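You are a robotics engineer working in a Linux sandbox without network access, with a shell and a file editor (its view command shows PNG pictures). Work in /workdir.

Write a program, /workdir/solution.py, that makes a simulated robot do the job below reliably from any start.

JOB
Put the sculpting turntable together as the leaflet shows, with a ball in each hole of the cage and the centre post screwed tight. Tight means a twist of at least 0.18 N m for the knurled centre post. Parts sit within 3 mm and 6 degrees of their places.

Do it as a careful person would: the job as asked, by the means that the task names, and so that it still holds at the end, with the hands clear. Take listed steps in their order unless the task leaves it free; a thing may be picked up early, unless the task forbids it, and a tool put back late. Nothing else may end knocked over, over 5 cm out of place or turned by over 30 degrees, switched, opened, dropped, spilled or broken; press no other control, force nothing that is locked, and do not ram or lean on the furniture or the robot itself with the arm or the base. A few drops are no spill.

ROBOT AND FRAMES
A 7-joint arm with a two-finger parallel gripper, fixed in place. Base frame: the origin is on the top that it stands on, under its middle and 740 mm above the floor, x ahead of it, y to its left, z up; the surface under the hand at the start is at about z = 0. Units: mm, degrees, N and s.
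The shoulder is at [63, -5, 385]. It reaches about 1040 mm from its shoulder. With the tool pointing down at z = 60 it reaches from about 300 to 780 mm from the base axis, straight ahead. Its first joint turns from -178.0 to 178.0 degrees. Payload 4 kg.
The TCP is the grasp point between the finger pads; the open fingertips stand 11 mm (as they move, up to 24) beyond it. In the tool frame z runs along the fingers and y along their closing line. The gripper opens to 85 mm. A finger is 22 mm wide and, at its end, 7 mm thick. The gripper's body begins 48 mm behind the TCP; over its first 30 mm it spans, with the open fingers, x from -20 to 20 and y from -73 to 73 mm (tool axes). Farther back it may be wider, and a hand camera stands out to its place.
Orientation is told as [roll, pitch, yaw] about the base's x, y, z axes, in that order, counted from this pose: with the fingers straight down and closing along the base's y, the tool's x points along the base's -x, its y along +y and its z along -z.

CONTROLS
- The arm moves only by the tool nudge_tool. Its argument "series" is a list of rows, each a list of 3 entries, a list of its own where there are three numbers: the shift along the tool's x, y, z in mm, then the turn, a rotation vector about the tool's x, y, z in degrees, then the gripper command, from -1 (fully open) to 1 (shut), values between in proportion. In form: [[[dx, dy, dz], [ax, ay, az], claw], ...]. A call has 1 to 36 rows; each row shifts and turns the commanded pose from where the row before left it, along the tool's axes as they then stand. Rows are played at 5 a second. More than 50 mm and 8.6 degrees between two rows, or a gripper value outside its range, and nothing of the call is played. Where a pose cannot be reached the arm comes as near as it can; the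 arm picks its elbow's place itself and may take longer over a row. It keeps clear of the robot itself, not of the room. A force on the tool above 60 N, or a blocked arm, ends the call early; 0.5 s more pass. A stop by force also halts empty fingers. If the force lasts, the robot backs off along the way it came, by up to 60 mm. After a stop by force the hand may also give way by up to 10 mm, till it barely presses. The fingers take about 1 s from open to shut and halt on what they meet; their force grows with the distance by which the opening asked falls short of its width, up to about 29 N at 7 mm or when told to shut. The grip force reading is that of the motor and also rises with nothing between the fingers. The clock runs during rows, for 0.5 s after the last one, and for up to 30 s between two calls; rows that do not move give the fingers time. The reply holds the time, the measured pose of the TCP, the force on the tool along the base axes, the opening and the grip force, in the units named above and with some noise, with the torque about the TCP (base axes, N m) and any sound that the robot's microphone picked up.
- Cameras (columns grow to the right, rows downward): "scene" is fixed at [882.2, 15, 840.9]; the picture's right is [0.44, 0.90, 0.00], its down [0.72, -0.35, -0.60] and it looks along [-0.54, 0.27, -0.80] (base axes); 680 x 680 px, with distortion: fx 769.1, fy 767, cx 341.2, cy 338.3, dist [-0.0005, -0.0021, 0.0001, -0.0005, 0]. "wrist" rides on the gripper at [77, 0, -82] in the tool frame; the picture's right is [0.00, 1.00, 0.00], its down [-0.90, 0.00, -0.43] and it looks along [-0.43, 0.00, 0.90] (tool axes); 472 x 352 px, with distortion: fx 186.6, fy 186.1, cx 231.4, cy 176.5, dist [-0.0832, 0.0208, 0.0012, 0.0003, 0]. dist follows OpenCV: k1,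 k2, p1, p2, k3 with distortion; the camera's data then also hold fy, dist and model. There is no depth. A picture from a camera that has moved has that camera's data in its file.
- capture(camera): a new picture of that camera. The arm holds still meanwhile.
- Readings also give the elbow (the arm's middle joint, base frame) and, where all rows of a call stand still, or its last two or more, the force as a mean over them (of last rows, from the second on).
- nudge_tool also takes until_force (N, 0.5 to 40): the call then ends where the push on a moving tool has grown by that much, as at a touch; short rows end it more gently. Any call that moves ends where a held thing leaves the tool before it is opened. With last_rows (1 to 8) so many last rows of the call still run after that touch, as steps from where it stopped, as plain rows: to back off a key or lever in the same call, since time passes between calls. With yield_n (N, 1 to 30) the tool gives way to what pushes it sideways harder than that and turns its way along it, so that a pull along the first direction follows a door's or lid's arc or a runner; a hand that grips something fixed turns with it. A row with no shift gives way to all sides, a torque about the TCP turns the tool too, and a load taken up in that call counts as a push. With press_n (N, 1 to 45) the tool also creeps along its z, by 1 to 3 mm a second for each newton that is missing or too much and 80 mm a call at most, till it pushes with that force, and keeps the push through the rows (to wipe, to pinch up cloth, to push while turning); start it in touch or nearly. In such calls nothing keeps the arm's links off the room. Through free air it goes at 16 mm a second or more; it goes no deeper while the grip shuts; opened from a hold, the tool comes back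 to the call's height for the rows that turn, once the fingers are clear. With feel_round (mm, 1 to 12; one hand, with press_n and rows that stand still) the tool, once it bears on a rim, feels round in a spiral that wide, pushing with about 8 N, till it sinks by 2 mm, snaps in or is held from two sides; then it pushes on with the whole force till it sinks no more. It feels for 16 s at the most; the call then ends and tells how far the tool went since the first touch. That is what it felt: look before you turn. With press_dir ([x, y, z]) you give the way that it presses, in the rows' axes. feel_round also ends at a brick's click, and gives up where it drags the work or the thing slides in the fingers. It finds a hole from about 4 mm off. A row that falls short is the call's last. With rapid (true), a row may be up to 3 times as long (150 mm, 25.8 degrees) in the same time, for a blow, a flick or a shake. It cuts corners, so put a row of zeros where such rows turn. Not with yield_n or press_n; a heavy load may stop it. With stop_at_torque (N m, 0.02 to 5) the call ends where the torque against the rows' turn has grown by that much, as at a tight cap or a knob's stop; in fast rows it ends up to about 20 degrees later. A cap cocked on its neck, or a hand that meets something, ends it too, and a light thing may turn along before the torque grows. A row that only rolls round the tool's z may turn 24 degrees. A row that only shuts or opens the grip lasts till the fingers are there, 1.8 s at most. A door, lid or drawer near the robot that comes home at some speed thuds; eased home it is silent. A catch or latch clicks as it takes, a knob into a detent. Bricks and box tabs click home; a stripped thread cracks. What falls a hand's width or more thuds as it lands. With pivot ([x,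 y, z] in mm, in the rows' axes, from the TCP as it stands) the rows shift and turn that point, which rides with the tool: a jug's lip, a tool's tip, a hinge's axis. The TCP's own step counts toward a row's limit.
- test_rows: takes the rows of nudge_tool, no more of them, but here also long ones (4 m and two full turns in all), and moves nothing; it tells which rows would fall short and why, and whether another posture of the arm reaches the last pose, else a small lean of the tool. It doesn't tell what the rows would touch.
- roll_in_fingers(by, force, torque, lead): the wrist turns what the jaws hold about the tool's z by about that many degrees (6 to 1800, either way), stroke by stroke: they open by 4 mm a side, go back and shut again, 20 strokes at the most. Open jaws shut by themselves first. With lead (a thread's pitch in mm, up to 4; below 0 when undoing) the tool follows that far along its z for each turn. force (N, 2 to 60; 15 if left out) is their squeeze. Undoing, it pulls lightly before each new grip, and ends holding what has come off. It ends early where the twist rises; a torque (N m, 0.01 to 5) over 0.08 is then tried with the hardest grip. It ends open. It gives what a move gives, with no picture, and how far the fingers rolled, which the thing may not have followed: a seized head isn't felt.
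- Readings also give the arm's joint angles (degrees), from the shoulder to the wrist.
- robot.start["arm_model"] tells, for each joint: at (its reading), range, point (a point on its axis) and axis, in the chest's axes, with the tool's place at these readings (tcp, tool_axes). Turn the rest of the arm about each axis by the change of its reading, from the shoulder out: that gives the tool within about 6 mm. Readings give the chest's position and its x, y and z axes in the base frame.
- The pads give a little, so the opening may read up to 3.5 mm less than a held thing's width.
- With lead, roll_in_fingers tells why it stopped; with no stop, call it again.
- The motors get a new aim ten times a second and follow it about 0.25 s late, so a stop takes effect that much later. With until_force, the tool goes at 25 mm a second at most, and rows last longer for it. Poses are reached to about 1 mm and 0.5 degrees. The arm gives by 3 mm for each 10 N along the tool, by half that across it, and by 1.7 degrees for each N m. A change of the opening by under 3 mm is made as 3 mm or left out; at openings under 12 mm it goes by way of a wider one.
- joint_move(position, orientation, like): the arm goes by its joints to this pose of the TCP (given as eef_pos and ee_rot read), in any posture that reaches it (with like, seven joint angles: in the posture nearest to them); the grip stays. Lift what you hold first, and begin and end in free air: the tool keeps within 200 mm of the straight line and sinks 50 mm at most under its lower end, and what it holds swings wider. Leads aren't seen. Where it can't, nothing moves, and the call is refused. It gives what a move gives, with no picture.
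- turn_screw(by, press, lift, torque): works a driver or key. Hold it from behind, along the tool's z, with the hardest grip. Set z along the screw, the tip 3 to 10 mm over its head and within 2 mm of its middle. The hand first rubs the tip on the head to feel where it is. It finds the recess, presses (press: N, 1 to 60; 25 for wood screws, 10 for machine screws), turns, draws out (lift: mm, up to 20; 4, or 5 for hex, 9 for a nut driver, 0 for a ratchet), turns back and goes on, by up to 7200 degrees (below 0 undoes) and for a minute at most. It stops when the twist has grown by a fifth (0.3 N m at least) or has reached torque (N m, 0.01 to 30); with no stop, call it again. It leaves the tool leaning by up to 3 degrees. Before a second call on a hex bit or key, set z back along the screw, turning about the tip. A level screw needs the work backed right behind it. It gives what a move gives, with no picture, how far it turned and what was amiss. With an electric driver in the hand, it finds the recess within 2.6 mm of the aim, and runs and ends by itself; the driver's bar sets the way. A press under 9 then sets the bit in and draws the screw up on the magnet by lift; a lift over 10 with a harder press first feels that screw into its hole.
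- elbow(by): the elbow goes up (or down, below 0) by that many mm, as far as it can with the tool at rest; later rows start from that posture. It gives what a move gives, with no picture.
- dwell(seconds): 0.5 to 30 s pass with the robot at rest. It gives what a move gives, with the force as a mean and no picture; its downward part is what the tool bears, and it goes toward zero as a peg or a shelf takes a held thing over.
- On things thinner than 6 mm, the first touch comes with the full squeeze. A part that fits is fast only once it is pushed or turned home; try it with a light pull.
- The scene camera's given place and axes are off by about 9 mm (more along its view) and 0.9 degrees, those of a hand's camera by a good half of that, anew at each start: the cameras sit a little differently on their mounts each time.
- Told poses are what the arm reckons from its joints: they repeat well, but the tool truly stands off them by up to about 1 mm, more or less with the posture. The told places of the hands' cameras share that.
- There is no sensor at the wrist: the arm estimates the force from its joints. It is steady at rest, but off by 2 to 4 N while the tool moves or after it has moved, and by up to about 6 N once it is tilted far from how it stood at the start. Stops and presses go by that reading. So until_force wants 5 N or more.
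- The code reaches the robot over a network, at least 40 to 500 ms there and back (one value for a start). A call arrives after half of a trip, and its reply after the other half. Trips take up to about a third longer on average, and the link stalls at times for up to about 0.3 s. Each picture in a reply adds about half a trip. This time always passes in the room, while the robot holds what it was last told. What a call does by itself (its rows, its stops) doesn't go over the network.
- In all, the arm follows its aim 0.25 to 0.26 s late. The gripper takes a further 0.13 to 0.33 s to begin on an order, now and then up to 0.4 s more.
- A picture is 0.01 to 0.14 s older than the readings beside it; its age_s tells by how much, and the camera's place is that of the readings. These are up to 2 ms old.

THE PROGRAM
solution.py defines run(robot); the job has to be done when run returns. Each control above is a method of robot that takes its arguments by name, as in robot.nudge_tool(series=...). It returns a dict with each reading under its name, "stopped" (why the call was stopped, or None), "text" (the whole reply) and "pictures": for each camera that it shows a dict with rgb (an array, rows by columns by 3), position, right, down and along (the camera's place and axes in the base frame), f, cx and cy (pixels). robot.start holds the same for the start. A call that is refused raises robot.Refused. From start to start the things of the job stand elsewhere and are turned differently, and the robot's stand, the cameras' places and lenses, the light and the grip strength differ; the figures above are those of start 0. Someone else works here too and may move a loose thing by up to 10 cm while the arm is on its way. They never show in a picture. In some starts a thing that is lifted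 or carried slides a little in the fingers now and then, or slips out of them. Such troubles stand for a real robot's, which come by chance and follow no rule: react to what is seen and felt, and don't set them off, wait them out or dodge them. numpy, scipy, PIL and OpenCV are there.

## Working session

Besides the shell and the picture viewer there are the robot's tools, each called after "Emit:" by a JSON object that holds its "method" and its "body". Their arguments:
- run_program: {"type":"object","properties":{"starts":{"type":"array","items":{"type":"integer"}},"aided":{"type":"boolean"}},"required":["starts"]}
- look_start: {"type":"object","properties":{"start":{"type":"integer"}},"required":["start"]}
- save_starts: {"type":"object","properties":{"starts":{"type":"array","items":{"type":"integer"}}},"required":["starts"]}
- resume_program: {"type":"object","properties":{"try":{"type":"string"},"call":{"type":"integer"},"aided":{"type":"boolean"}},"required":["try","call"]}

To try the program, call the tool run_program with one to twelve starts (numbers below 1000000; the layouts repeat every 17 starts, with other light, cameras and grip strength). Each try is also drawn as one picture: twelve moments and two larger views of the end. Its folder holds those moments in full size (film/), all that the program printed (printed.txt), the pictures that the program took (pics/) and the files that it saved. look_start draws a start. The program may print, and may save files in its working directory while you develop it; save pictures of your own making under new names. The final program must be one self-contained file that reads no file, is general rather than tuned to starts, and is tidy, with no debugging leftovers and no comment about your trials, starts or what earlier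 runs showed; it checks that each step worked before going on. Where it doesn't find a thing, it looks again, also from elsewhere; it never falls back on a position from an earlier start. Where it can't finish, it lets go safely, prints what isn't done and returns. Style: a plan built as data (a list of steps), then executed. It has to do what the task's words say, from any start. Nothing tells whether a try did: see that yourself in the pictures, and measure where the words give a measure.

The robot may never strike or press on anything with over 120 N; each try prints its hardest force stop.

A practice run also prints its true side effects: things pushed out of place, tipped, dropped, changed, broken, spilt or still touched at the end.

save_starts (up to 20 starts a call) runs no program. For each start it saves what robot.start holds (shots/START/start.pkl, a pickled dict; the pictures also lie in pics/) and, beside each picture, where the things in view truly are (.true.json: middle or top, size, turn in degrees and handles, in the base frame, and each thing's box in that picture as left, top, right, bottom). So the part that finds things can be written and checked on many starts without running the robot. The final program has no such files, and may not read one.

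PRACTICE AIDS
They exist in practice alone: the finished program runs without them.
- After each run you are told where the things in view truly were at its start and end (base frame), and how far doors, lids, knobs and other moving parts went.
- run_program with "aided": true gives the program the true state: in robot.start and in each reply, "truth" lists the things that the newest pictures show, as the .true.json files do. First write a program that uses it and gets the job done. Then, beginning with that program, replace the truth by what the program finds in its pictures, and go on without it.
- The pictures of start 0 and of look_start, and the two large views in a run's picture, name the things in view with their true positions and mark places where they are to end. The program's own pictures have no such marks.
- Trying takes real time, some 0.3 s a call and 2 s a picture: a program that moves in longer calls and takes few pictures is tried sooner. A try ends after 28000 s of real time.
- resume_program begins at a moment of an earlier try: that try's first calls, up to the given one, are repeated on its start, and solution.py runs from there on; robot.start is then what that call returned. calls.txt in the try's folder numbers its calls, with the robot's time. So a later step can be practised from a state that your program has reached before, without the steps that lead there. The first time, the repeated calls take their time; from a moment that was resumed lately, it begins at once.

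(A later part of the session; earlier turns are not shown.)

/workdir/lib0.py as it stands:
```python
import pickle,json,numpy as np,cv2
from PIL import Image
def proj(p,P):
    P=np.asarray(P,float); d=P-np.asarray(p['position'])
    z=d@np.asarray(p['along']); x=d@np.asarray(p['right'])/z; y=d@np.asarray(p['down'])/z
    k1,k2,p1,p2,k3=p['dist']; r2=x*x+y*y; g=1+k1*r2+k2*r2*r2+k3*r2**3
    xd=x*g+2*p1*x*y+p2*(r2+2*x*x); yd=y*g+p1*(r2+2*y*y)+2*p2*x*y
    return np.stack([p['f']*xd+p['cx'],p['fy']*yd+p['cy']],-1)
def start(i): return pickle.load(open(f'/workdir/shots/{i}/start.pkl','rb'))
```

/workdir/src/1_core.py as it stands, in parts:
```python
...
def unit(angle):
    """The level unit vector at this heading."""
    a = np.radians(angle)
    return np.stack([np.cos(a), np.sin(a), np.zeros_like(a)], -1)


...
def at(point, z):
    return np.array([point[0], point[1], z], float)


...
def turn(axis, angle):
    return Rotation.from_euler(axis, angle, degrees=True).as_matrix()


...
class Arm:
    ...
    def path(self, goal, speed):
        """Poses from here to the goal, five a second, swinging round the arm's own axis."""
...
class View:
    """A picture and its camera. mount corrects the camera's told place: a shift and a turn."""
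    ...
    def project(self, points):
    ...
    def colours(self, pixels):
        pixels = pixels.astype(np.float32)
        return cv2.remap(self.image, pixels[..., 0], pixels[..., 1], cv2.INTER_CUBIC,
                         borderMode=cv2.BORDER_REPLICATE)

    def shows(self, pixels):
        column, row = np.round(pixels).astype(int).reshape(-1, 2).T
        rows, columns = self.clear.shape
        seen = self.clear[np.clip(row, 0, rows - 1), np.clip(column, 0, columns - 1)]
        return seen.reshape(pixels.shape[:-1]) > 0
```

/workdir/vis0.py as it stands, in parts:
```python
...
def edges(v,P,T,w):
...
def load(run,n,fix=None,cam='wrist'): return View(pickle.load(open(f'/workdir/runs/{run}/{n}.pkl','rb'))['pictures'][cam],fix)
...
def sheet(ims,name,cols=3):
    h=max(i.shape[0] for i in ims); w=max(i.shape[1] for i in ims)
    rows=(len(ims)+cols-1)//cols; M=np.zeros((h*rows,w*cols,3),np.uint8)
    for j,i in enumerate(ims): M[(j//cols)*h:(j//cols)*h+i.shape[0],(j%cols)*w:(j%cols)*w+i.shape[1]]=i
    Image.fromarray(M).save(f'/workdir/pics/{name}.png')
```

View /workdir/pics/a.png

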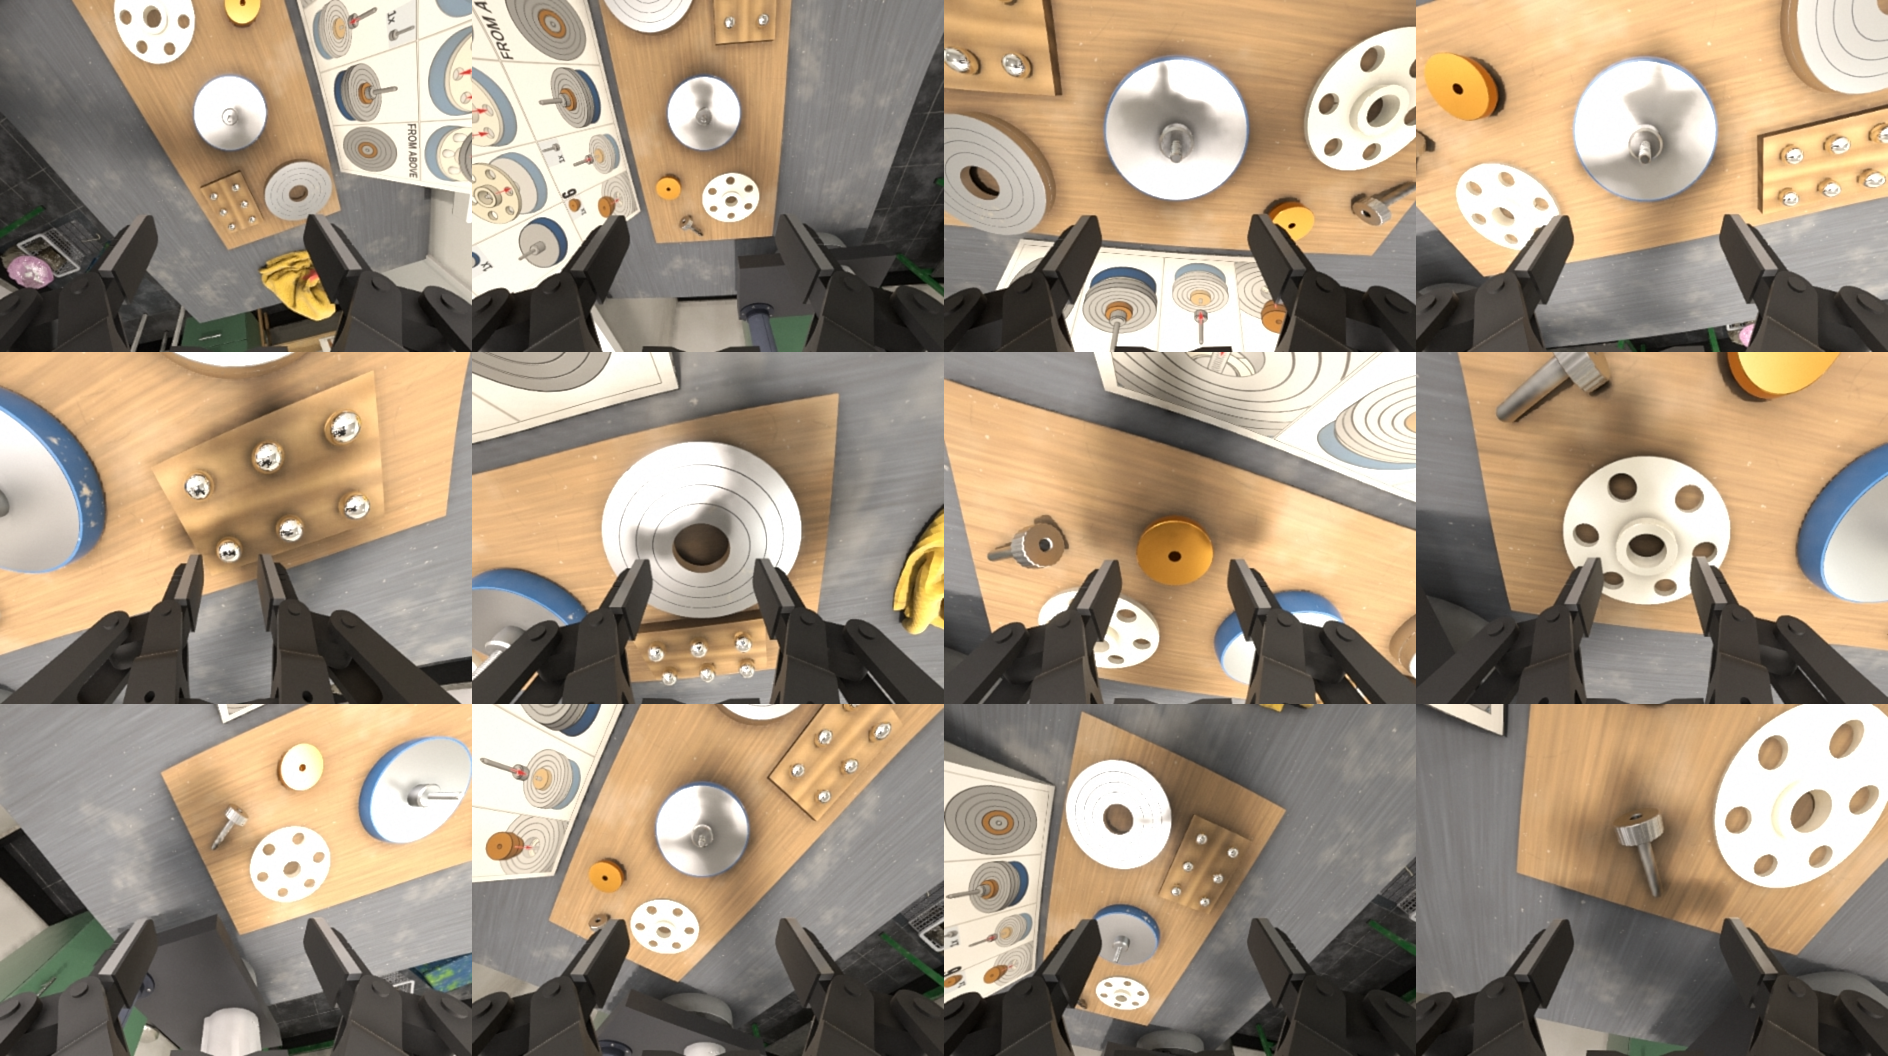

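```bash
cd /workdir && cat > t0.py <<'E'
import pickle,glob,numpy as np,cv2
from vis0 import sheet
from lib0 import start
ims=[cv2.resize(start(i)['pictures']['scene']['rgb'],(340,340),interpolation=cv2.INTER_AREA) for i in range(17)]
sheet(ims,'a',6)
ims=[cv2.resize(start(i)['pictures']['wrist']['rgb'],(315,235),interpolation=cv2.INTER_AREA) for i in range(17)]
sheet(ims,'b',6)
import json
for i in range(17):
    s=start(i); T={t['name'].split()[-1]:t for t in json.load(open(f'shots/{i}/pics/000_scene.true.json'))['things']}
    print(i,s['eef_pos'],s['ee_rot'],s['joint angles'][6],s['pictures']['scene']['rgb'].shape,s['pictures']['wrist']['rgb'].shape,round(s['pictures']['wrist']['f']),T.get('foot',{}).get('centre'),T.get('board',{}).get('yaw'))
E
python3 t0.py
```

```text
0 [370.9, 272.8, 357.7] [0.0, 0.0, -0.1] 134.8 (680, 680, 3) (352, 472, 3) 187 [380.0, 318.0, 48.0] 0.0
1 [539.8, 61.4, 361.0] [-0.1, 0.0, 0.1] 149.6 (680, 680, 3) (352, 472, 3) 187 [430.0, 268.0, 48.0] 0.0
2 [490.0, -88.8, 312.2] [0.1, 0.0, 0.0] -143.9 (680, 680, 3) (352, 472, 3) 187 None None
3 [504.2, -203.7, 285.1] [0.0, -0.1, -0.1] -139.5 (680, 680, 3) (352, 472, 3) 187 None None
4 [238.7, 393.4, 345.1] [0.0, -0.1, 0.0] 111.9 (680, 680, 3) (352, 472, 3) 187 [430.0, 318.0, 48.0] 0.0
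5 [365.5, 342.4, 301.5] [0.0, 0.0, -0.1] 128.5 (680, 680, 3) (352, 472, 3) 187 [380.0, 318.0, 48.0] 0.0
6 [362.3, 255.9, 313.4] [0.0, 0.0, -0.1] 133.8 (680, 680, 3) (352, 472, 3) 187 [430.0, 268.0, 48.0] 0.0
7 [392.4, -375.8, 312.9] [0.0, 0.0, 0.0] -129.6 (680, 680, 3) (352, 472, 3) 187 [268.0, -430.0, 48.0] -90.0
8 [292.6, 391.3, 298.7] [0.0, 0.0, -0.1] 116.7 (680, 680, 3) (352, 472, 3) 187 [380.0, 268.0, 48.0] 0.0
9 [520.6, 82.6, 300.3] [0.0, 0.0, 0.0] 140.2 (680, 680, 3) (352, 472, 3) 187 [430.0, 268.0, 48.0] 0.0
10 [549.2, 139.6, 281.9] [0.0, -0.1, -0.1] 135.2 (680, 680, 3) (352, 472, 3) 187 [430.0, 268.0, 48.0] 0.0
11 [532.7, 108.9, 279.1] [0.0, -0.1, -0.1] 140.3 (680, 680, 3) (352, 472, 3) 187 [430.0, 318.0, 48.0] 0.0
12 [350.2, 415.9, 264.6] [0.0, 0.0, 0.0] 120.0 (680, 680, 3) (352, 472, 3) 187 [380.0, 318.0, 48.0] 0.0
13 [543.6, -9.5, 331.0] [0.0, -0.2, -0.1] -137.7 (680, 680, 3) (352, 472, 3) 187 [430.0, 268.0, 48.0] 0.0
14 [251.2, 425.4, 322.3] [0.0, 0.0, -0.1] 112.0 (680, 680, 3) (352, 472, 3) 187 [430.0, 268.0, 48.0] 0.0
15 [433.2, 196.9, 292.4] [0.0, 0.0, 0.0] 137.4 (680, 680, 3) (352, 472, 3) 187 [380.0, 318.0, 48.0] 0.0
16 [312.1, 331.2, 263.9] [0.0, 0.0, 0.0] 123.5 (680, 680, 3) (352, 472, 3) 187 [380.0, 318.0, 48.0] 0.0
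```

View /workdir/pics/a.png

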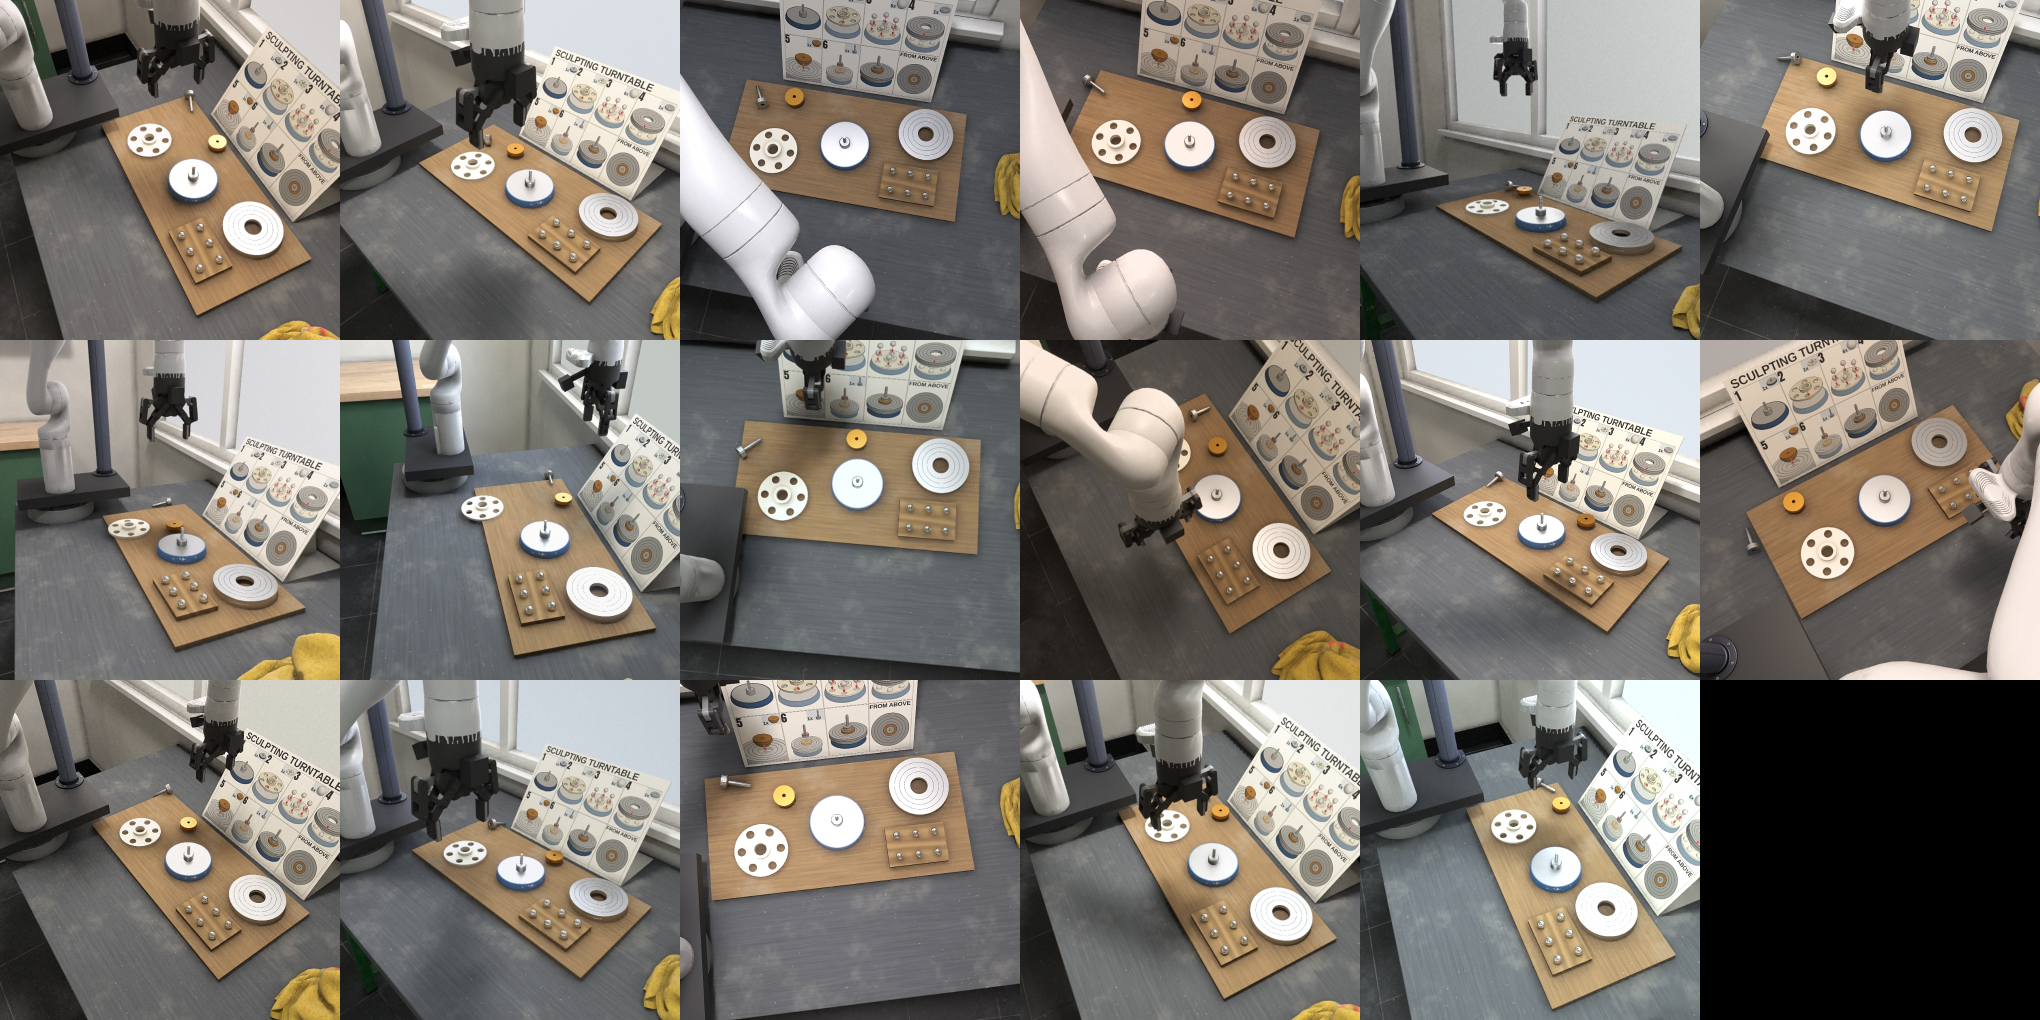

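View /workdir/pics/b.png

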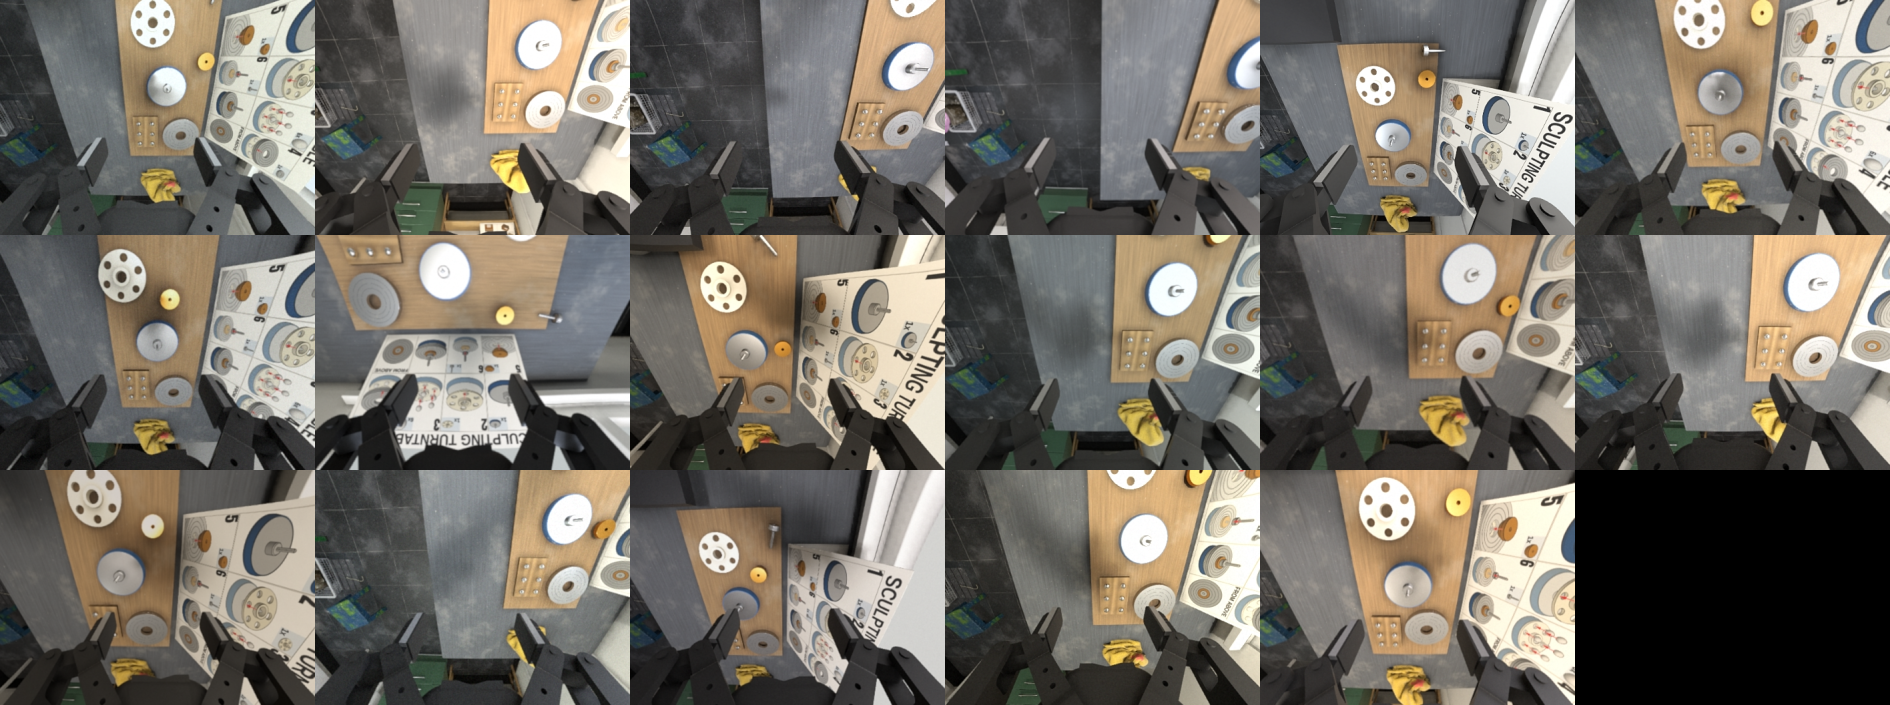

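```bash
cd /workdir && cat > data.py <<'E'
"""dev: offline data access"""
import pickle,glob,json,numpy as np,cv2,os
from PIL import Image
def source(*parts):
    ns={}
    exec('from dev import DEV\n'+''.join(open(f).read() for f in sorted(glob.glob('/workdir/src/*.py')) if not parts or os.path.basename(f)[0] in parts),ns)
    return ns
def truth(lst,T=None):
    T={} if T is None else T; balls=[]
    for t in lst or []:
        n=t['name'].split()[-1]
        if n=='ball': balls.append(t['centre'])
        else: T[n]=t
    if len(balls)>=len(T.get('balls',[])): T['balls']=balls
    return T
def recs(run): return {os.path.basename(f)[5:-4]:pickle.load(open(f,'rb')) for f in sorted(glob.glob(f'/workdir/runs/{run}/v*.pkl'))}
RUNS=[f'011_start{k}' for k in (1,4,5,6,7,10,11,12,13,16)]
def sheet(ims,name='a',cols=3):
    ims=[np.clip(np.dstack([i]*3) if i.ndim==2 else i,0,255).astype(np.uint8) for i in ims]
    h=max(i.shape[0] for i in ims); w=max(i.shape[1] for i in ims)
    rows=(len(ims)+cols-1)//cols; M=np.zeros((h*rows,w*cols,3),np.uint8)
    for j,i in enumerate(ims): M[(j//cols)*h:(j//cols)*h+i.shape[0],(j%cols)*w:(j%cols)*w+i.shape[1]]=i
    Image.fromarray(M).save(f'/workdir/pics/{name}.png')
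def start(i): return pickle.load(open(f'/workdir/shots/{i}/start.pkl','rb'))
def start_truth(i):
    T={}
    for c in ('wrist','scene'): truth(json.load(open(f'/workdir/shots/{i}/pics/000_{c}.true.json'))['things'],T)
    return T
E
cat > t0.py <<'E'
from data import *
globals().update(source('1'))
np.set_printoptions(linewidth=200,precision=2,suppress=True)
def stat(v,P):
    uv=v.project(P[None]); c=v.colours(uv)[0][v.shows(uv)[0]]+8
    if len(c)<3: return None
    w=np.log(c[:,0]/c[:,2]); g=np.log(c[:,1])-.5*np.log(c[:,0]*c[:,2]); return np.c_[w,g,c.mean(1)]
rng=np.random.default_rng(0)
for run in RUNS:
    R=recs(run); T={}
    for k in ('high0','high1','high2','high3'): truth(R[k]['truth'],T)
    b=T['board']; f=at(b['centre'],0); X=unit(b['yaw']); Y=unit(b['yaw']+90)
    a=rng.uniform(0,360,60)
    S=dict(wood=at(f,12)+rng.uniform(-90,90,(60,1))*X+rng.uniform(-135,-95,(60,1))*Y,table=f+rng.uniform(-200,200,(60,1))*X+rng.uniform(-300,-200,(60,1))*Y,
      bush=at(T['bush']['centre'],34.5)+unit(a)*14,cage=at(T['cage']['centre'],19)+unit(a)*29,plate=at(T['plate']['centre'],31.5)+unit(a)*45)
    out=run[9:].ljust(3)
    for n,P in S.items():
        s=np.vstack([x for x in (stat(View(R[k]['pic'],hand=R[k]['hand']),P) for k in R if k[:3] in('hig','out','low')) if x is not None])
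        q=np.percentile(s,[5,50,95],axis=0); out+=f" | {n} w{q[0,0]:.2f},{q[1,0]:.2f},{q[2,0]:.2f} g{q[1,1]:.2f} v{q[0,2]:.0f},{q[2,2]:.0f}"
    print(out)
R=recs(RUNS[3]); ims=[]
for k in ('high0','ball','plate','cage'):
    v=View(R[k]['pic'],hand=R[k]['hand']); im=v.image.copy(); im[v.clear==0,0]+=90; ims.append(im)
sheet(ims,'a',4)
E
python3 t0.py
```

```text
1   | wood w0.43,0.55,0.57 g0.05 v128,221 | table w0.02,0.04,0.06 g0.00 v105,189 | bush w0.00,1.04,1.21 g0.25 v166,263 | cage w-0.00,0.00,0.23 g0.00 v188,263 | plate w0.00,0.08,0.10 g0.01 v186,263
4   | wood w0.44,0.46,0.48 g0.05 v125,174 | table w-0.07,-0.07,-0.04 g-0.00 v115,146 | bush w-0.00,0.98,1.32 g0.23 v89,263 | cage w-0.00,0.01,0.16 g0.00 v169,263 | plate w-0.03,-0.02,0.00 g0.00 v147,263
5   | wood w0.47,0.50,0.53 g0.05 v138,192 | table w-0.03,-0.02,0.00 g0.00 v110,159 | bush w0.16,0.48,0.65 g0.08 v175,250 | cage w-0.00,0.00,0.11 g0.00 v233,263 | plate w0.00,0.01,0.05 g0.00 v143,261
6   | wood w0.42,0.45,0.47 g0.05 v102,173 | table w-0.09,-0.07,-0.05 g0.00 v88,143 | bush w0.22,1.09,1.15 g0.24 v112,225 | cage w-0.05,0.02,0.09 g0.02 v169,261 | plate w-0.05,-0.03,-0.02 g0.00 v152,248
7   | wood w0.37,0.40,0.44 g0.04 v120,168 | table w-0.15,-0.10,-0.07 g-0.01 v103,139 | bush w0.04,0.37,0.65 g0.14 v159,247 | cage w-0.00,0.00,0.08 g0.00 v157,263 | plate w-0.04,-0.02,-0.00 g0.00 v132,261
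10  | wood w0.53,0.54,0.56 g0.05 v116,170 | table w-0.01,0.03,0.06 g-0.01 v102,143 | bush w0.40,1.01,1.24 g0.23 v136,222 | cage w0.00,0.02,0.13 g0.01 v223,262 | plate w0.01,0.10,0.11 g0.01 v146,244
11  | wood w0.48,0.52,0.55 g0.05 v116,205 | table w-0.01,0.00,0.03 g0.00 v92,164 | bush w-0.00,1.11,1.20 g0.24 v137,263 | cage w-0.00,0.02,0.20 g0.00 v179,263 | plate w0.01,0.06,0.08 g0.01 v159,262
12  | wood w0.55,0.57,0.61 g0.06 v95,135 | table w0.03,0.04,0.07 g0.01 v75,115 | bush w0.36,0.50,1.10 g0.18 v140,195 | cage w0.06,0.11,0.21 g0.01 v160,221 | plate w0.06,0.09,0.11 g0.01 v115,201
13  | wood w0.44,0.46,0.49 g0.06 v138,188 | table w-0.07,-0.05,-0.02 g0.01 v127,148 | bush w0.13,0.79,1.15 g0.24 v111,251 | cage w-0.01,0.01,0.08 g0.01 v233,263 | plate w-0.00,0.02,0.04 g0.02 v142,262
16  | wood w0.55,0.56,0.58 g0.05 v129,191 | table w0.03,0.05,0.07 g0.00 v111,154 | bush w-0.00,1.15,1.26 g0.24 v128,263 | cage w-0.00,0.06,0.26 g0.02 v183,263 | plate w0.00,0.11,0.14 g0.01 v173,263
```

View /workdir/pics/a.png

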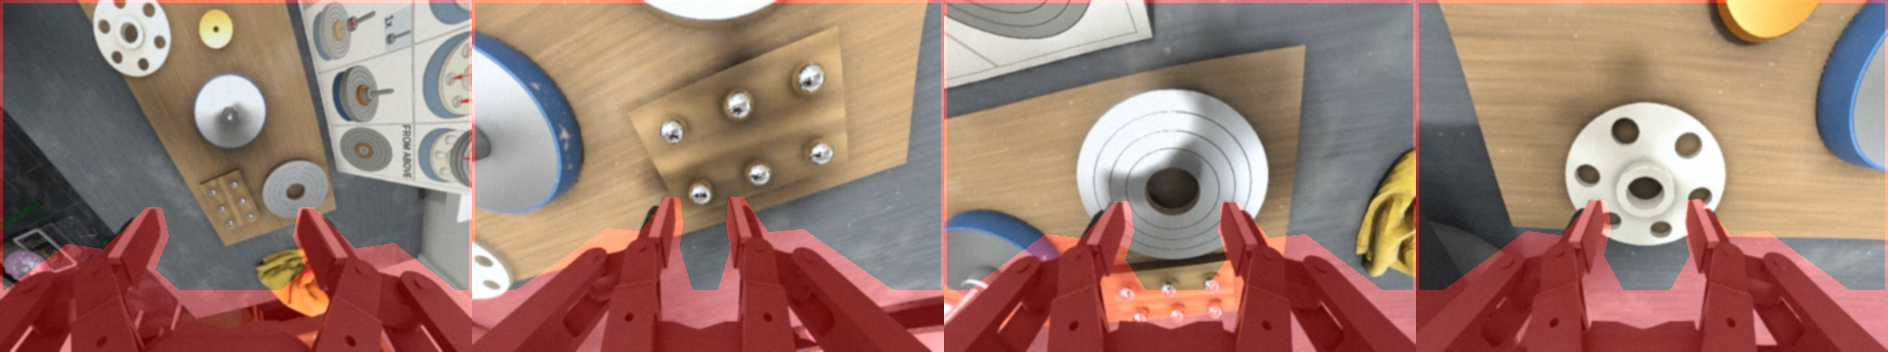

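```bash
cd /workdir
cat > src/2_see.py <<'E'


def warmth(image):
    """Above zero for wood and bronze, near zero for steel and the table, below it for blue."""
    return np.log((image[..., 0].clip(0) + 8.0) / (image[..., 2].clip(0) + 8.0))


def woodiness(image):
    warm = warmth(image)
    return np.clip((warm - 0.2) / 0.12, 0, 1) * np.clip((0.95 - warm) / 0.15, 0, 1)


def circle(centre, radius, count=72):
    """An outline: points and the directions in which it runs there."""
    angles = np.linspace(0.0, 360.0, count, endpoint=False)
    return centre + radius * unit(angles), unit(angles + 90.0)


def joined(*outlines):
    return tuple(np.vstack(column) for column in zip(*outlines))


class Chart:
    """What some views show on a level square round a point, as seen from above."""

    def __init__(self, views, centre, half, step=1.0):
        ticks = step * np.arange(-round(half / step), round(half / step) + 1)
        x, y = np.meshgrid(ticks, ticks)
        self.points = centre + np.stack([x, y, np.zeros_like(x)], -1)
        self.step = step
        self.layers = []
        for view in views:
            pixels = view.project(self.points)
            shown = cv2.erode(view.shows(pixels).astype(np.float32), np.ones((3, 3)))
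            self.layers.append((view.colours(pixels), shown))
        self.seen = sum(shown for _, shown in self.layers)
        self.edges = self.total(self.edge_field)

    def total(self, measure):
        return sum((measure(image).T * shown.T).T for image, shown in self.layers)

    def edge_field(self, image):
        """Per point: how much of an edge there is, and its direction as a doubled angle."""
        tone = np.log(image.clip(0) + 40.0)
        dx, dy = (cv2.Sobel(tone, cv2.CV_32F, i, 1 - i) / (8.0 * self.step) for i in (1, 0))
        field = np.stack([dx * dx + dy * dy, dy * dy - dx * dx, -2 * dx * dy]).mean(-1)
        return np.moveaxis(field / (field[0] + 0.025 ** 2), 0, -1)

    def weigh(self, values, kernel):
        return cv2.filter2D(values.astype(np.float32), -1, kernel.astype(np.float32),
                            borderType=cv2.BORDER_CONSTANT)

    def share(self, total, outer, inner=0.0):
        """The mean of a measure over a ring round each point."""
        ticks = self.step * np.arange(-int(outer / self.step), int(outer / self.step) + 1)
        radius = np.hypot(*np.meshgrid(ticks, ticks))
        ring = (radius >= inner) & (radius <= outer)
        return self.weigh(total, ring) / np.maximum(self.weigh(self.seen, ring), 0.4 * ring.sum())

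    def match(self, outline):
        """How well the edges round each point follow an outline that is drawn round the origin."""
        points, runs = outline
        size = int(np.abs(points[:, :2]).max() / self.step) + 3
        cells = np.round(points[:, :2] / self.step).astype(int) + size
        angle = 2 * np.arctan2(runs[:, 1], runs[:, 0])
        stencil = np.zeros((2 * size + 1, 2 * size + 1, 3), np.float32)
        np.add.at(stencil, (cells[:, 1], cells[:, 0]),
                  np.c_[np.ones_like(angle), np.cos(angle), np.sin(angle)])
        stencil = cv2.GaussianBlur(stencil, (0, 0), 0.7)
        fit = sum(self.weigh(self.edges[..., k], stencil[..., k]) for k in (1, 2))
        return fit / np.maximum(self.weigh(self.seen, stencil[..., 0]), 0.7 * len(points))

    def peaks(self, score, least, apart):
        """The places that score best, the best first."""
        score, found = score.copy(), []
        while score.max() >= least and len(found) < 12:
            best = np.unravel_index(score.argmax(), score.shape)
            found.append((self.points[best], float(score[best]), best))
            score[np.linalg.norm(self.points - self.points[best], axis=-1) < apart] = -1.0
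        return found
E
cat > t1.py <<'E'
from data import *
import time
globals().update(source('1','2'))
np.set_printoptions(linewidth=200,precision=2,suppress=True)
O=np.zeros(3)
def foot(c):
    blue=c.share(c.total(lambda im:np.clip((-warmth(im)-.2)/.25,0,1)),76,58)
    wood=c.share(c.total(woodiness),125,85)
    e=c.match(circle(O,63,180))
    return e,blue,wood
for i in range(17):
    s=start(i); T=start_truth(i); out=f"{i} {T.get('foot',{}).get('centre')}"
    for cam in ('scene','wrist'):
        t=time.time()
        hand=(np.array(s['eef_pos']),turn('xyz',s['ee_rot'])@np.diag([-1.,1,-1]),s['opening']) if cam=='wrist' else None
        c=Chart([View(s['pictures'][cam],hand=hand)],np.array([60,0,34.5]),760,2.5)
        e,b,w=foot(c); sc=e*np.clip(b/.08,0,1)*np.clip(w/.3,0,1)
        for p,v,ix in c.peaks(sc,.05,60)[:2]: out+=f" | {cam[0]} {p[:2]} {v:.2f} e{e[ix]:.2f} b{b[ix]:.2f} w{w[ix]:.2f}"
    print(out,round(time.time()-t,1))
E
python3 t1.py
```

```text
0 [380.0, 318.0, 48.0] | s [385.  322.5] 0.66 e0.85 b0.06 w0.97 | s [107.5 732.5] 0.11 e0.33 b0.15 w0.10 | w [377.5 312.5] 0.20 e0.82 b0.02 w0.99 | w [427.5 552.5] 0.05 e0.23 b0.04 w0.12 0.4
1 [430.0, 268.0, 48.0] | s [420.  287.5] 0.67 e0.67 b0.19 w0.98 | s [360. 175.] 0.15 e0.23 b0.05 w0.33 | w [420.  267.5] 0.22 e0.60 b0.03 w1.00 | w [460.  512.5] 0.12 e0.25 b0.07 w0.17 0.3
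2 None | s [445.  272.5] 0.89 e0.89 b0.11 w1.00 | s [490.  512.5] 0.11 e0.28 b0.08 w0.12 | w [425. 270.] 0.80 e0.80 b0.22 w1.00 | w [360.  162.5] 0.21 e0.21 b0.09 w0.34 0.3
3 None | s [435.  242.5] 0.76 e0.90 b0.07 w0.96 | s [245.  647.5] 0.23 e0.42 b0.10 w0.17 | w [427.5 220. ] 0.55 e0.55 b0.49 w0.96 | w [340.  107.5] 0.27 e0.27 b0.12 w0.30 0.3
4 [430.0, 318.0, 48.0] | s [440.  307.5] 0.80 e0.80 b0.19 w0.72 | s [407.5 190. ] 0.22 e0.22 b0.09 w0.30 | w [432.5 307.5] 0.66 e0.66 b0.19 w1.00 | w [365.  417.5] 0.14 e0.15 b0.08 w0.44 0.3
5 [380.0, 318.0, 48.0] | s [392.5 315. ] 0.89 e0.89 b0.14 w0.99 | s [405.  437.5] 0.10 e0.15 b0.06 w0.37 | w [380. 315.] 0.40 e0.74 b0.04 w1.00 | w [275.  392.5] 0.05 e0.14 b0.03 w0.39 0.3
6 [430.0, 268.0, 48.0] | s [420.  247.5] 0.80 e0.80 b0.25 w0.89 | s [540. 150.] 0.16 e0.16 b0.08 w0.47 | w [422.5 265. ] 0.65 e0.76 b0.07 w0.99 | w [297.5 282.5] 0.08 e0.12 b0.05 w0.67 0.3
7 [268.0, -430.0, 48.0] | s [ 272.5 -435. ] 0.83 e0.83 b0.23 w0.97 | s [ 180.  -542.5] 0.12 e0.12 b0.08 w0.47 0.2
8 [380.0, 268.0, 48.0] | s [397.5 257.5] 0.24 e0.87 b0.02 w0.98 | s [450. 500.] 0.12 e0.33 b0.06 w0.13 | w [377.5 270. ] 0.58 e0.58 b0.09 w0.94 | w [285.  357.5] 0.13 e0.18 b0.06 w0.49 0.3
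9 [430.0, 268.0, 48.0] | s [422.5 275. ] 0.22 e0.73 b0.02 w0.87 | s [197.5 672.5] 0.18 e0.22 b0.08 w0.25 | w [430. 275.] 0.83 e0.83 b0.09 w0.99 | w [480. 515.] 0.18 e0.43 b0.08 w0.13 0.3
10 [430.0, 268.0, 48.0] | s [420.  257.5] 0.82 e0.82 b0.23 w0.93 | s [365.  147.5] 0.16 e0.22 b0.06 w0.32 | w [467.5 510. ] 0.17 e0.35 b0.08 w0.15 | w [457.5 387.5] 0.07 e0.13 b0.04 w0.33 0.3
11 [430.0, 318.0, 48.0] | s [437.5 320. ] 0.90 e0.90 b0.08 w1.00 | s [307.5 720. ] 0.19 e0.38 b0.17 w0.15 | w [430. 310.] 0.78 e0.78 b0.08 w1.00 | w [470.  542.5] 0.20 e0.29 b0.08 w0.21 0.3
12 [380.0, 318.0, 48.0] | s [370. 335.] 0.87 e0.87 b0.16 w0.97 | s [450. 235.] 0.11 e0.12 b0.07 w0.49 | w [382.5 322.5] 0.69 e0.73 b0.08 w0.99 | w [305. 420.] 0.14 e0.23 b0.05 w0.46 0.3
13 [430.0, 268.0, 48.0] | s [397.5 280. ] 0.61 e0.61 b0.21 w0.89 | s [337.5 170. ] 0.17 e0.22 b0.06 w0.32 | w [435. 270.] 0.80 e0.80 b0.15 w0.94 | w [360. 170.] 0.18 e0.20 b0.07 w0.34 0.3
14 [430.0, 268.0, 48.0] | s [480.  527.5] 0.11 e0.26 b0.08 w0.13 | s [430.  282.5] 0.07 e0.84 b0.01 w1.00 | w [420. 265.] 0.53 e0.53 b0.23 w0.99 | w [335. 370.] 0.19 e0.20 b0.08 w0.47 0.3
15 [380.0, 318.0, 48.0] | s [385. 320.] 0.85 e0.85 b0.21 w0.98 | s [472.5 212.5] 0.15 e0.16 b0.08 w0.47 | w [432.5 557.5] 0.07 e0.20 b0.07 w0.12 0.3
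16 [380.0, 318.0, 48.0] | s [387.5 322.5] 0.84 e0.84 b0.26 w0.88 | s [490.  232.5] 0.14 e0.14 b0.08 w0.38 | w [382.5 312.5] 0.68 e0.68 b0.09 w0.92 | w [267.5 370. ] 0.08 e0.11 b0.06 w0.51 0.3
```

```bash
cd /workdir && cat > t1.py <<'E'
from data import *
import time
globals().update(source('1','2'))
np.set_printoptions(linewidth=200,precision=0,suppress=True)
O=np.zeros(3)
def foot(c):
    blue=c.share(c.total(lambda im:np.clip((-warmth(im)-.1)/.15,0,1)),72,58)
    W=c.total(woodiness)
    wood=c.share(W,125,85); inner=c.share(W,55,35)
    e=c.match(circle(O,63,180))
    return e,blue,wood,inner
def show(c,T):
    e,b,w,n=foot(c); sc=e*np.clip(.5+b/.08,0,1)*np.clip(w/.6,0,1)*np.clip(1-n/.15,0,1)
    return ''.join(f" | {p[:2]-T} {v:.2f} e{e[ix]:.2f} b{b[ix]:.2f} n{n[ix]:.2f}" for p,v,ix in c.peaks(sc,.05,60)[:2])
for i in range(17):
    s=start(i); T=start_truth(i); out=f"{i}"
    for cam in ('scene','wrist'):
        hand=(np.array(s['eef_pos']),turn('xyz',s['ee_rot'])@np.diag([-1.,1,-1]),s['opening']) if cam=='wrist' else None
        c=Chart([View(s['pictures'][cam],hand=hand)],np.array([60,0,34.5]),860,2.5)
        out+=' |'+show(c,np.array(T.get('foot',{'centre':[430,250]})['centre'][:2]))
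    print(out)
for run in RUNS:
    R=recs(run); T=truth(R['high0']['truth']); out=run[9:]
    for k in ('high0','high2'):
        out+=' |'+show(Chart([View(R[k]['pic'],hand=R[k]['hand'])],np.array([60,0,34.5]),860,2.5),np.array(T['foot']['centre'][:2]))
    print(out)
E
python3 t1.py
```

```text
0 | | [2. 7.] 0.86 e0.86 b0.19 n0.00 | [202.  60.] 0.19 e0.38 b-0.00 n0.00 | | [-2. -6.] 0.82 e0.82 b0.13 n0.00 | [172.  54.] 0.17 e0.33 b-0.00 n0.00
1 | | [-10.  20.] 0.67 e0.67 b0.24 n0.00 | [208.  72.] 0.18 e0.36 b0.00 n0.00 | | [-10.  -0.] 0.60 e0.60 b0.12 n0.00 | [192.  54.] 0.16 e0.31 b0.00 n0.00
2 | | [15. 22.] 0.89 e0.89 b0.26 n0.00 | [215.  78.] 0.21 e0.41 b-0.00 n0.00 | | [-5. 20.] 0.80 e0.80 b0.28 n0.00 | [192.  75.] 0.15 e0.32 b0.00 n0.00
3 | | [ 5. -8.] 0.90 e0.90 b0.19 n-0.00 | [190.  45.] 0.20 e0.40 b0.00 n0.00 | | [ -2. -30.] 0.55 e0.55 b0.59 n0.00 | [180.  22.] 0.21 e0.42 b0.00 n0.00
4 | | [ 10. -10.] 0.80 e0.80 b0.23 n0.00 | [-135.  -78.] 0.38 e0.76 b0.00 n0.00 | | [  2. -10.] 0.66 e0.66 b0.27 n0.00 | [200.  52.] 0.14 e0.28 b0.00 n0.00
5 | | [12. -3.] 0.89 e0.89 b0.28 n0.00 | [208.  57.] 0.19 e0.39 b0.00 n0.00 | | [ 0. -3.] 0.74 e0.74 b0.13 n0.00 | [188.  62.] 0.15 e0.31 b0.00 n0.00
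6 | | [-10. -20.] 0.80 e0.80 b0.32 n0.00 | [-160. -123.] 0.26 e0.74 b-0.00 n0.04 | | [-8. -3.] 0.76 e0.76 b0.18 n0.00 | [185.  60.] 0.16 e0.31 b0.00 n0.00
7 | | [ 4. -5.] 0.83 e0.83 b0.31 n0.00 | [-136.  155.] 0.23 e0.73 b0.00 n0.04 | | [-6. -8.] 0.79 e0.79 b0.06 n0.00 | [  57. -202.] 0.15 e0.30 b-0.00 n0.00
8 | | [ 18. -10.] 0.87 e0.87 b0.19 n0.00 | [215.  47.] 0.19 e0.38 b0.00 n0.00 | | [-2.  2.] 0.58 e0.58 b0.19 n0.00 | [188.  67.] 0.14 e0.29 b-0.00 n0.00
9 | | [-8. 10.] 0.55 e0.70 b0.10 n0.03 | [205.  60.] 0.20 e0.40 b0.00 n0.00 | | [0. 7.] 0.83 e0.83 b0.21 n0.00 | [-55. 212.] 0.23 e0.27 b0.04 n0.00
10 | | [-10. -10.] 0.82 e0.82 b0.29 n0.00 | [198.  44.] 0.21 e0.41 b-0.00 n0.00 | | [ 0. -0.] 0.69 e0.83 b0.03 n0.00 | [195.  57.] 0.17 e0.34 b0.00 n-0.00
11 | | [8. 2.] 0.90 e0.90 b0.22 n0.00 | [205.  57.] 0.18 e0.37 b-0.00 n0.00 | | [ 0. -8.] 0.78 e0.78 b0.19 n0.00 | [195.  44.] 0.17 e0.35 b0.00 n0.00
12 | | [-10.  17.] 0.87 e0.87 b0.27 n0.00 | [202.  70.] 0.20 e0.40 b0.00 n0.00 | | [2. 4.] 0.73 e0.73 b0.16 n0.00 | [192.  70.] 0.15 e0.30 b0.00 n0.00
13 | | [-32.  12.] 0.61 e0.61 b0.25 n0.00 | [195.  62.] 0.19 e0.37 b0.00 n0.00 | | [5. 2.] 0.80 e0.80 b0.23 n0.00 | [205.  57.] 0.18 e0.35 b0.00 n0.00
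14 | | [ 0. 14.] 0.84 e0.84 b0.11 n0.00 | [200.  70.] 0.20 e0.39 b0.00 n0.00 | | [-10.  -3.] 0.53 e0.53 b0.38 n0.00 | [180.  64.] 0.11 e0.26 b0.00 n0.00
15 | | [5. 2.] 0.85 e0.85 b0.29 n0.00 | [222.  54.] 0.19 e0.39 b0.00 n0.00 | | [ 0. -6.] 0.42 e0.76 b0.00 n0.00 | [190.  54.] 0.23 e0.45 b0.00 n0.00
16 | | [8. 4.] 0.84 e0.84 b0.38 n0.00 | [168.  54.] 0.17 e0.35 b0.00 n0.00 | | [ 2. -6.] 0.68 e0.68 b0.16 n0.00 | [145.  54.] 0.15 e0.30 b0.00 n0.00
1 | | [-8. -0.] 0.34 e0.68 b-0.00 n0.00 | [190.  67.] 0.17 e0.35 b-0.00 n0.00 | | [ 5. -0.] 0.38 e0.75 b0.00 n0.00 | [200.  67.] 0.20 e0.40 b-0.00 n0.00
4 | | [-5. -6.] 0.74 e0.74 b0.06 n0.00 | [192.  60.] 0.16 e0.33 b0.00 n0.00 | | [5. 4.] 0.76 e0.76 b0.07 n0.00 | [202.  70.] 0.17 e0.35 b-0.00 n0.00
5 | | [ 0. -3.] 0.43 e0.80 b0.00 n0.00 | [190.  62.] 0.18 e0.35 b0.00 n0.00 | | [0. 2.] 0.52 e0.83 b0.01 n0.00 | [192.  70.] 0.20 e0.39 b0.00 n0.00
6 | | [-8. -0.] 0.57 e0.83 b0.01 n0.00 | [188.  60.] 0.17 e0.35 b0.00 n0.00 | | [8. 4.] 0.81 e0.86 b0.04 n0.00 | [202.  70.] 0.20 e0.41 b-0.00 n0.00
7 | | [-8. -8.] 0.53 e0.85 b0.01 n0.00 | [-143.  172.] 0.17 e0.61 b0.00 n0.07 | | [7. 8.] 0.77 e0.77 b0.05 n0.00 | [-126.  188.] 0.62 e0.73 b0.05 n0.00
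10 | | [0. 2.] 0.42 e0.83 b0.00 n0.00 | [192.  64.] 0.18 e0.36 b-0.00 n0.00 | | [ 2. -0.] 0.43 e0.85 b-0.00 n0.00 | [195.  64.] 0.22 e0.43 b0.00 n0.00
11 | | [-5. -3.] 0.43 e0.85 b0.00 n0.00 | [188.  57.] 0.18 e0.36 b0.00 n0.00 | | [5. 4.] 0.46 e0.86 b0.00 n0.00 | [198.  67.] 0.21 e0.41 b-0.00 n0.00
12 | | [5. 2.] 0.41 e0.82 b0.00 n0.00 | [195.  64.] 0.18 e0.37 b0.00 n0.00 | | [ 0. -6.] 0.41 e0.83 b0.00 n0.00 | [190.  60.] 0.21 e0.42 b0.00 n0.00
13 | | [-2.  4.] 0.49 e0.87 b0.01 n0.00 | [192.  60.] 0.17 e0.35 b0.00 n0.00 | | [ 2. -6.] 0.52 e0.79 b0.01 n0.00 | [195.  62.] 0.18 e0.36 b0.00 n0.00
16 | | [-2. -3.] 0.36 e0.72 b0.00 n0.00 | [145.  50.] 0.16 e0.33 b0.00 n0.00 | | [0. 4.] 0.40 e0.80 b-0.00 n0.00 | [148.  57.] 0.22 e0.44 b0.00 n-0.00
```

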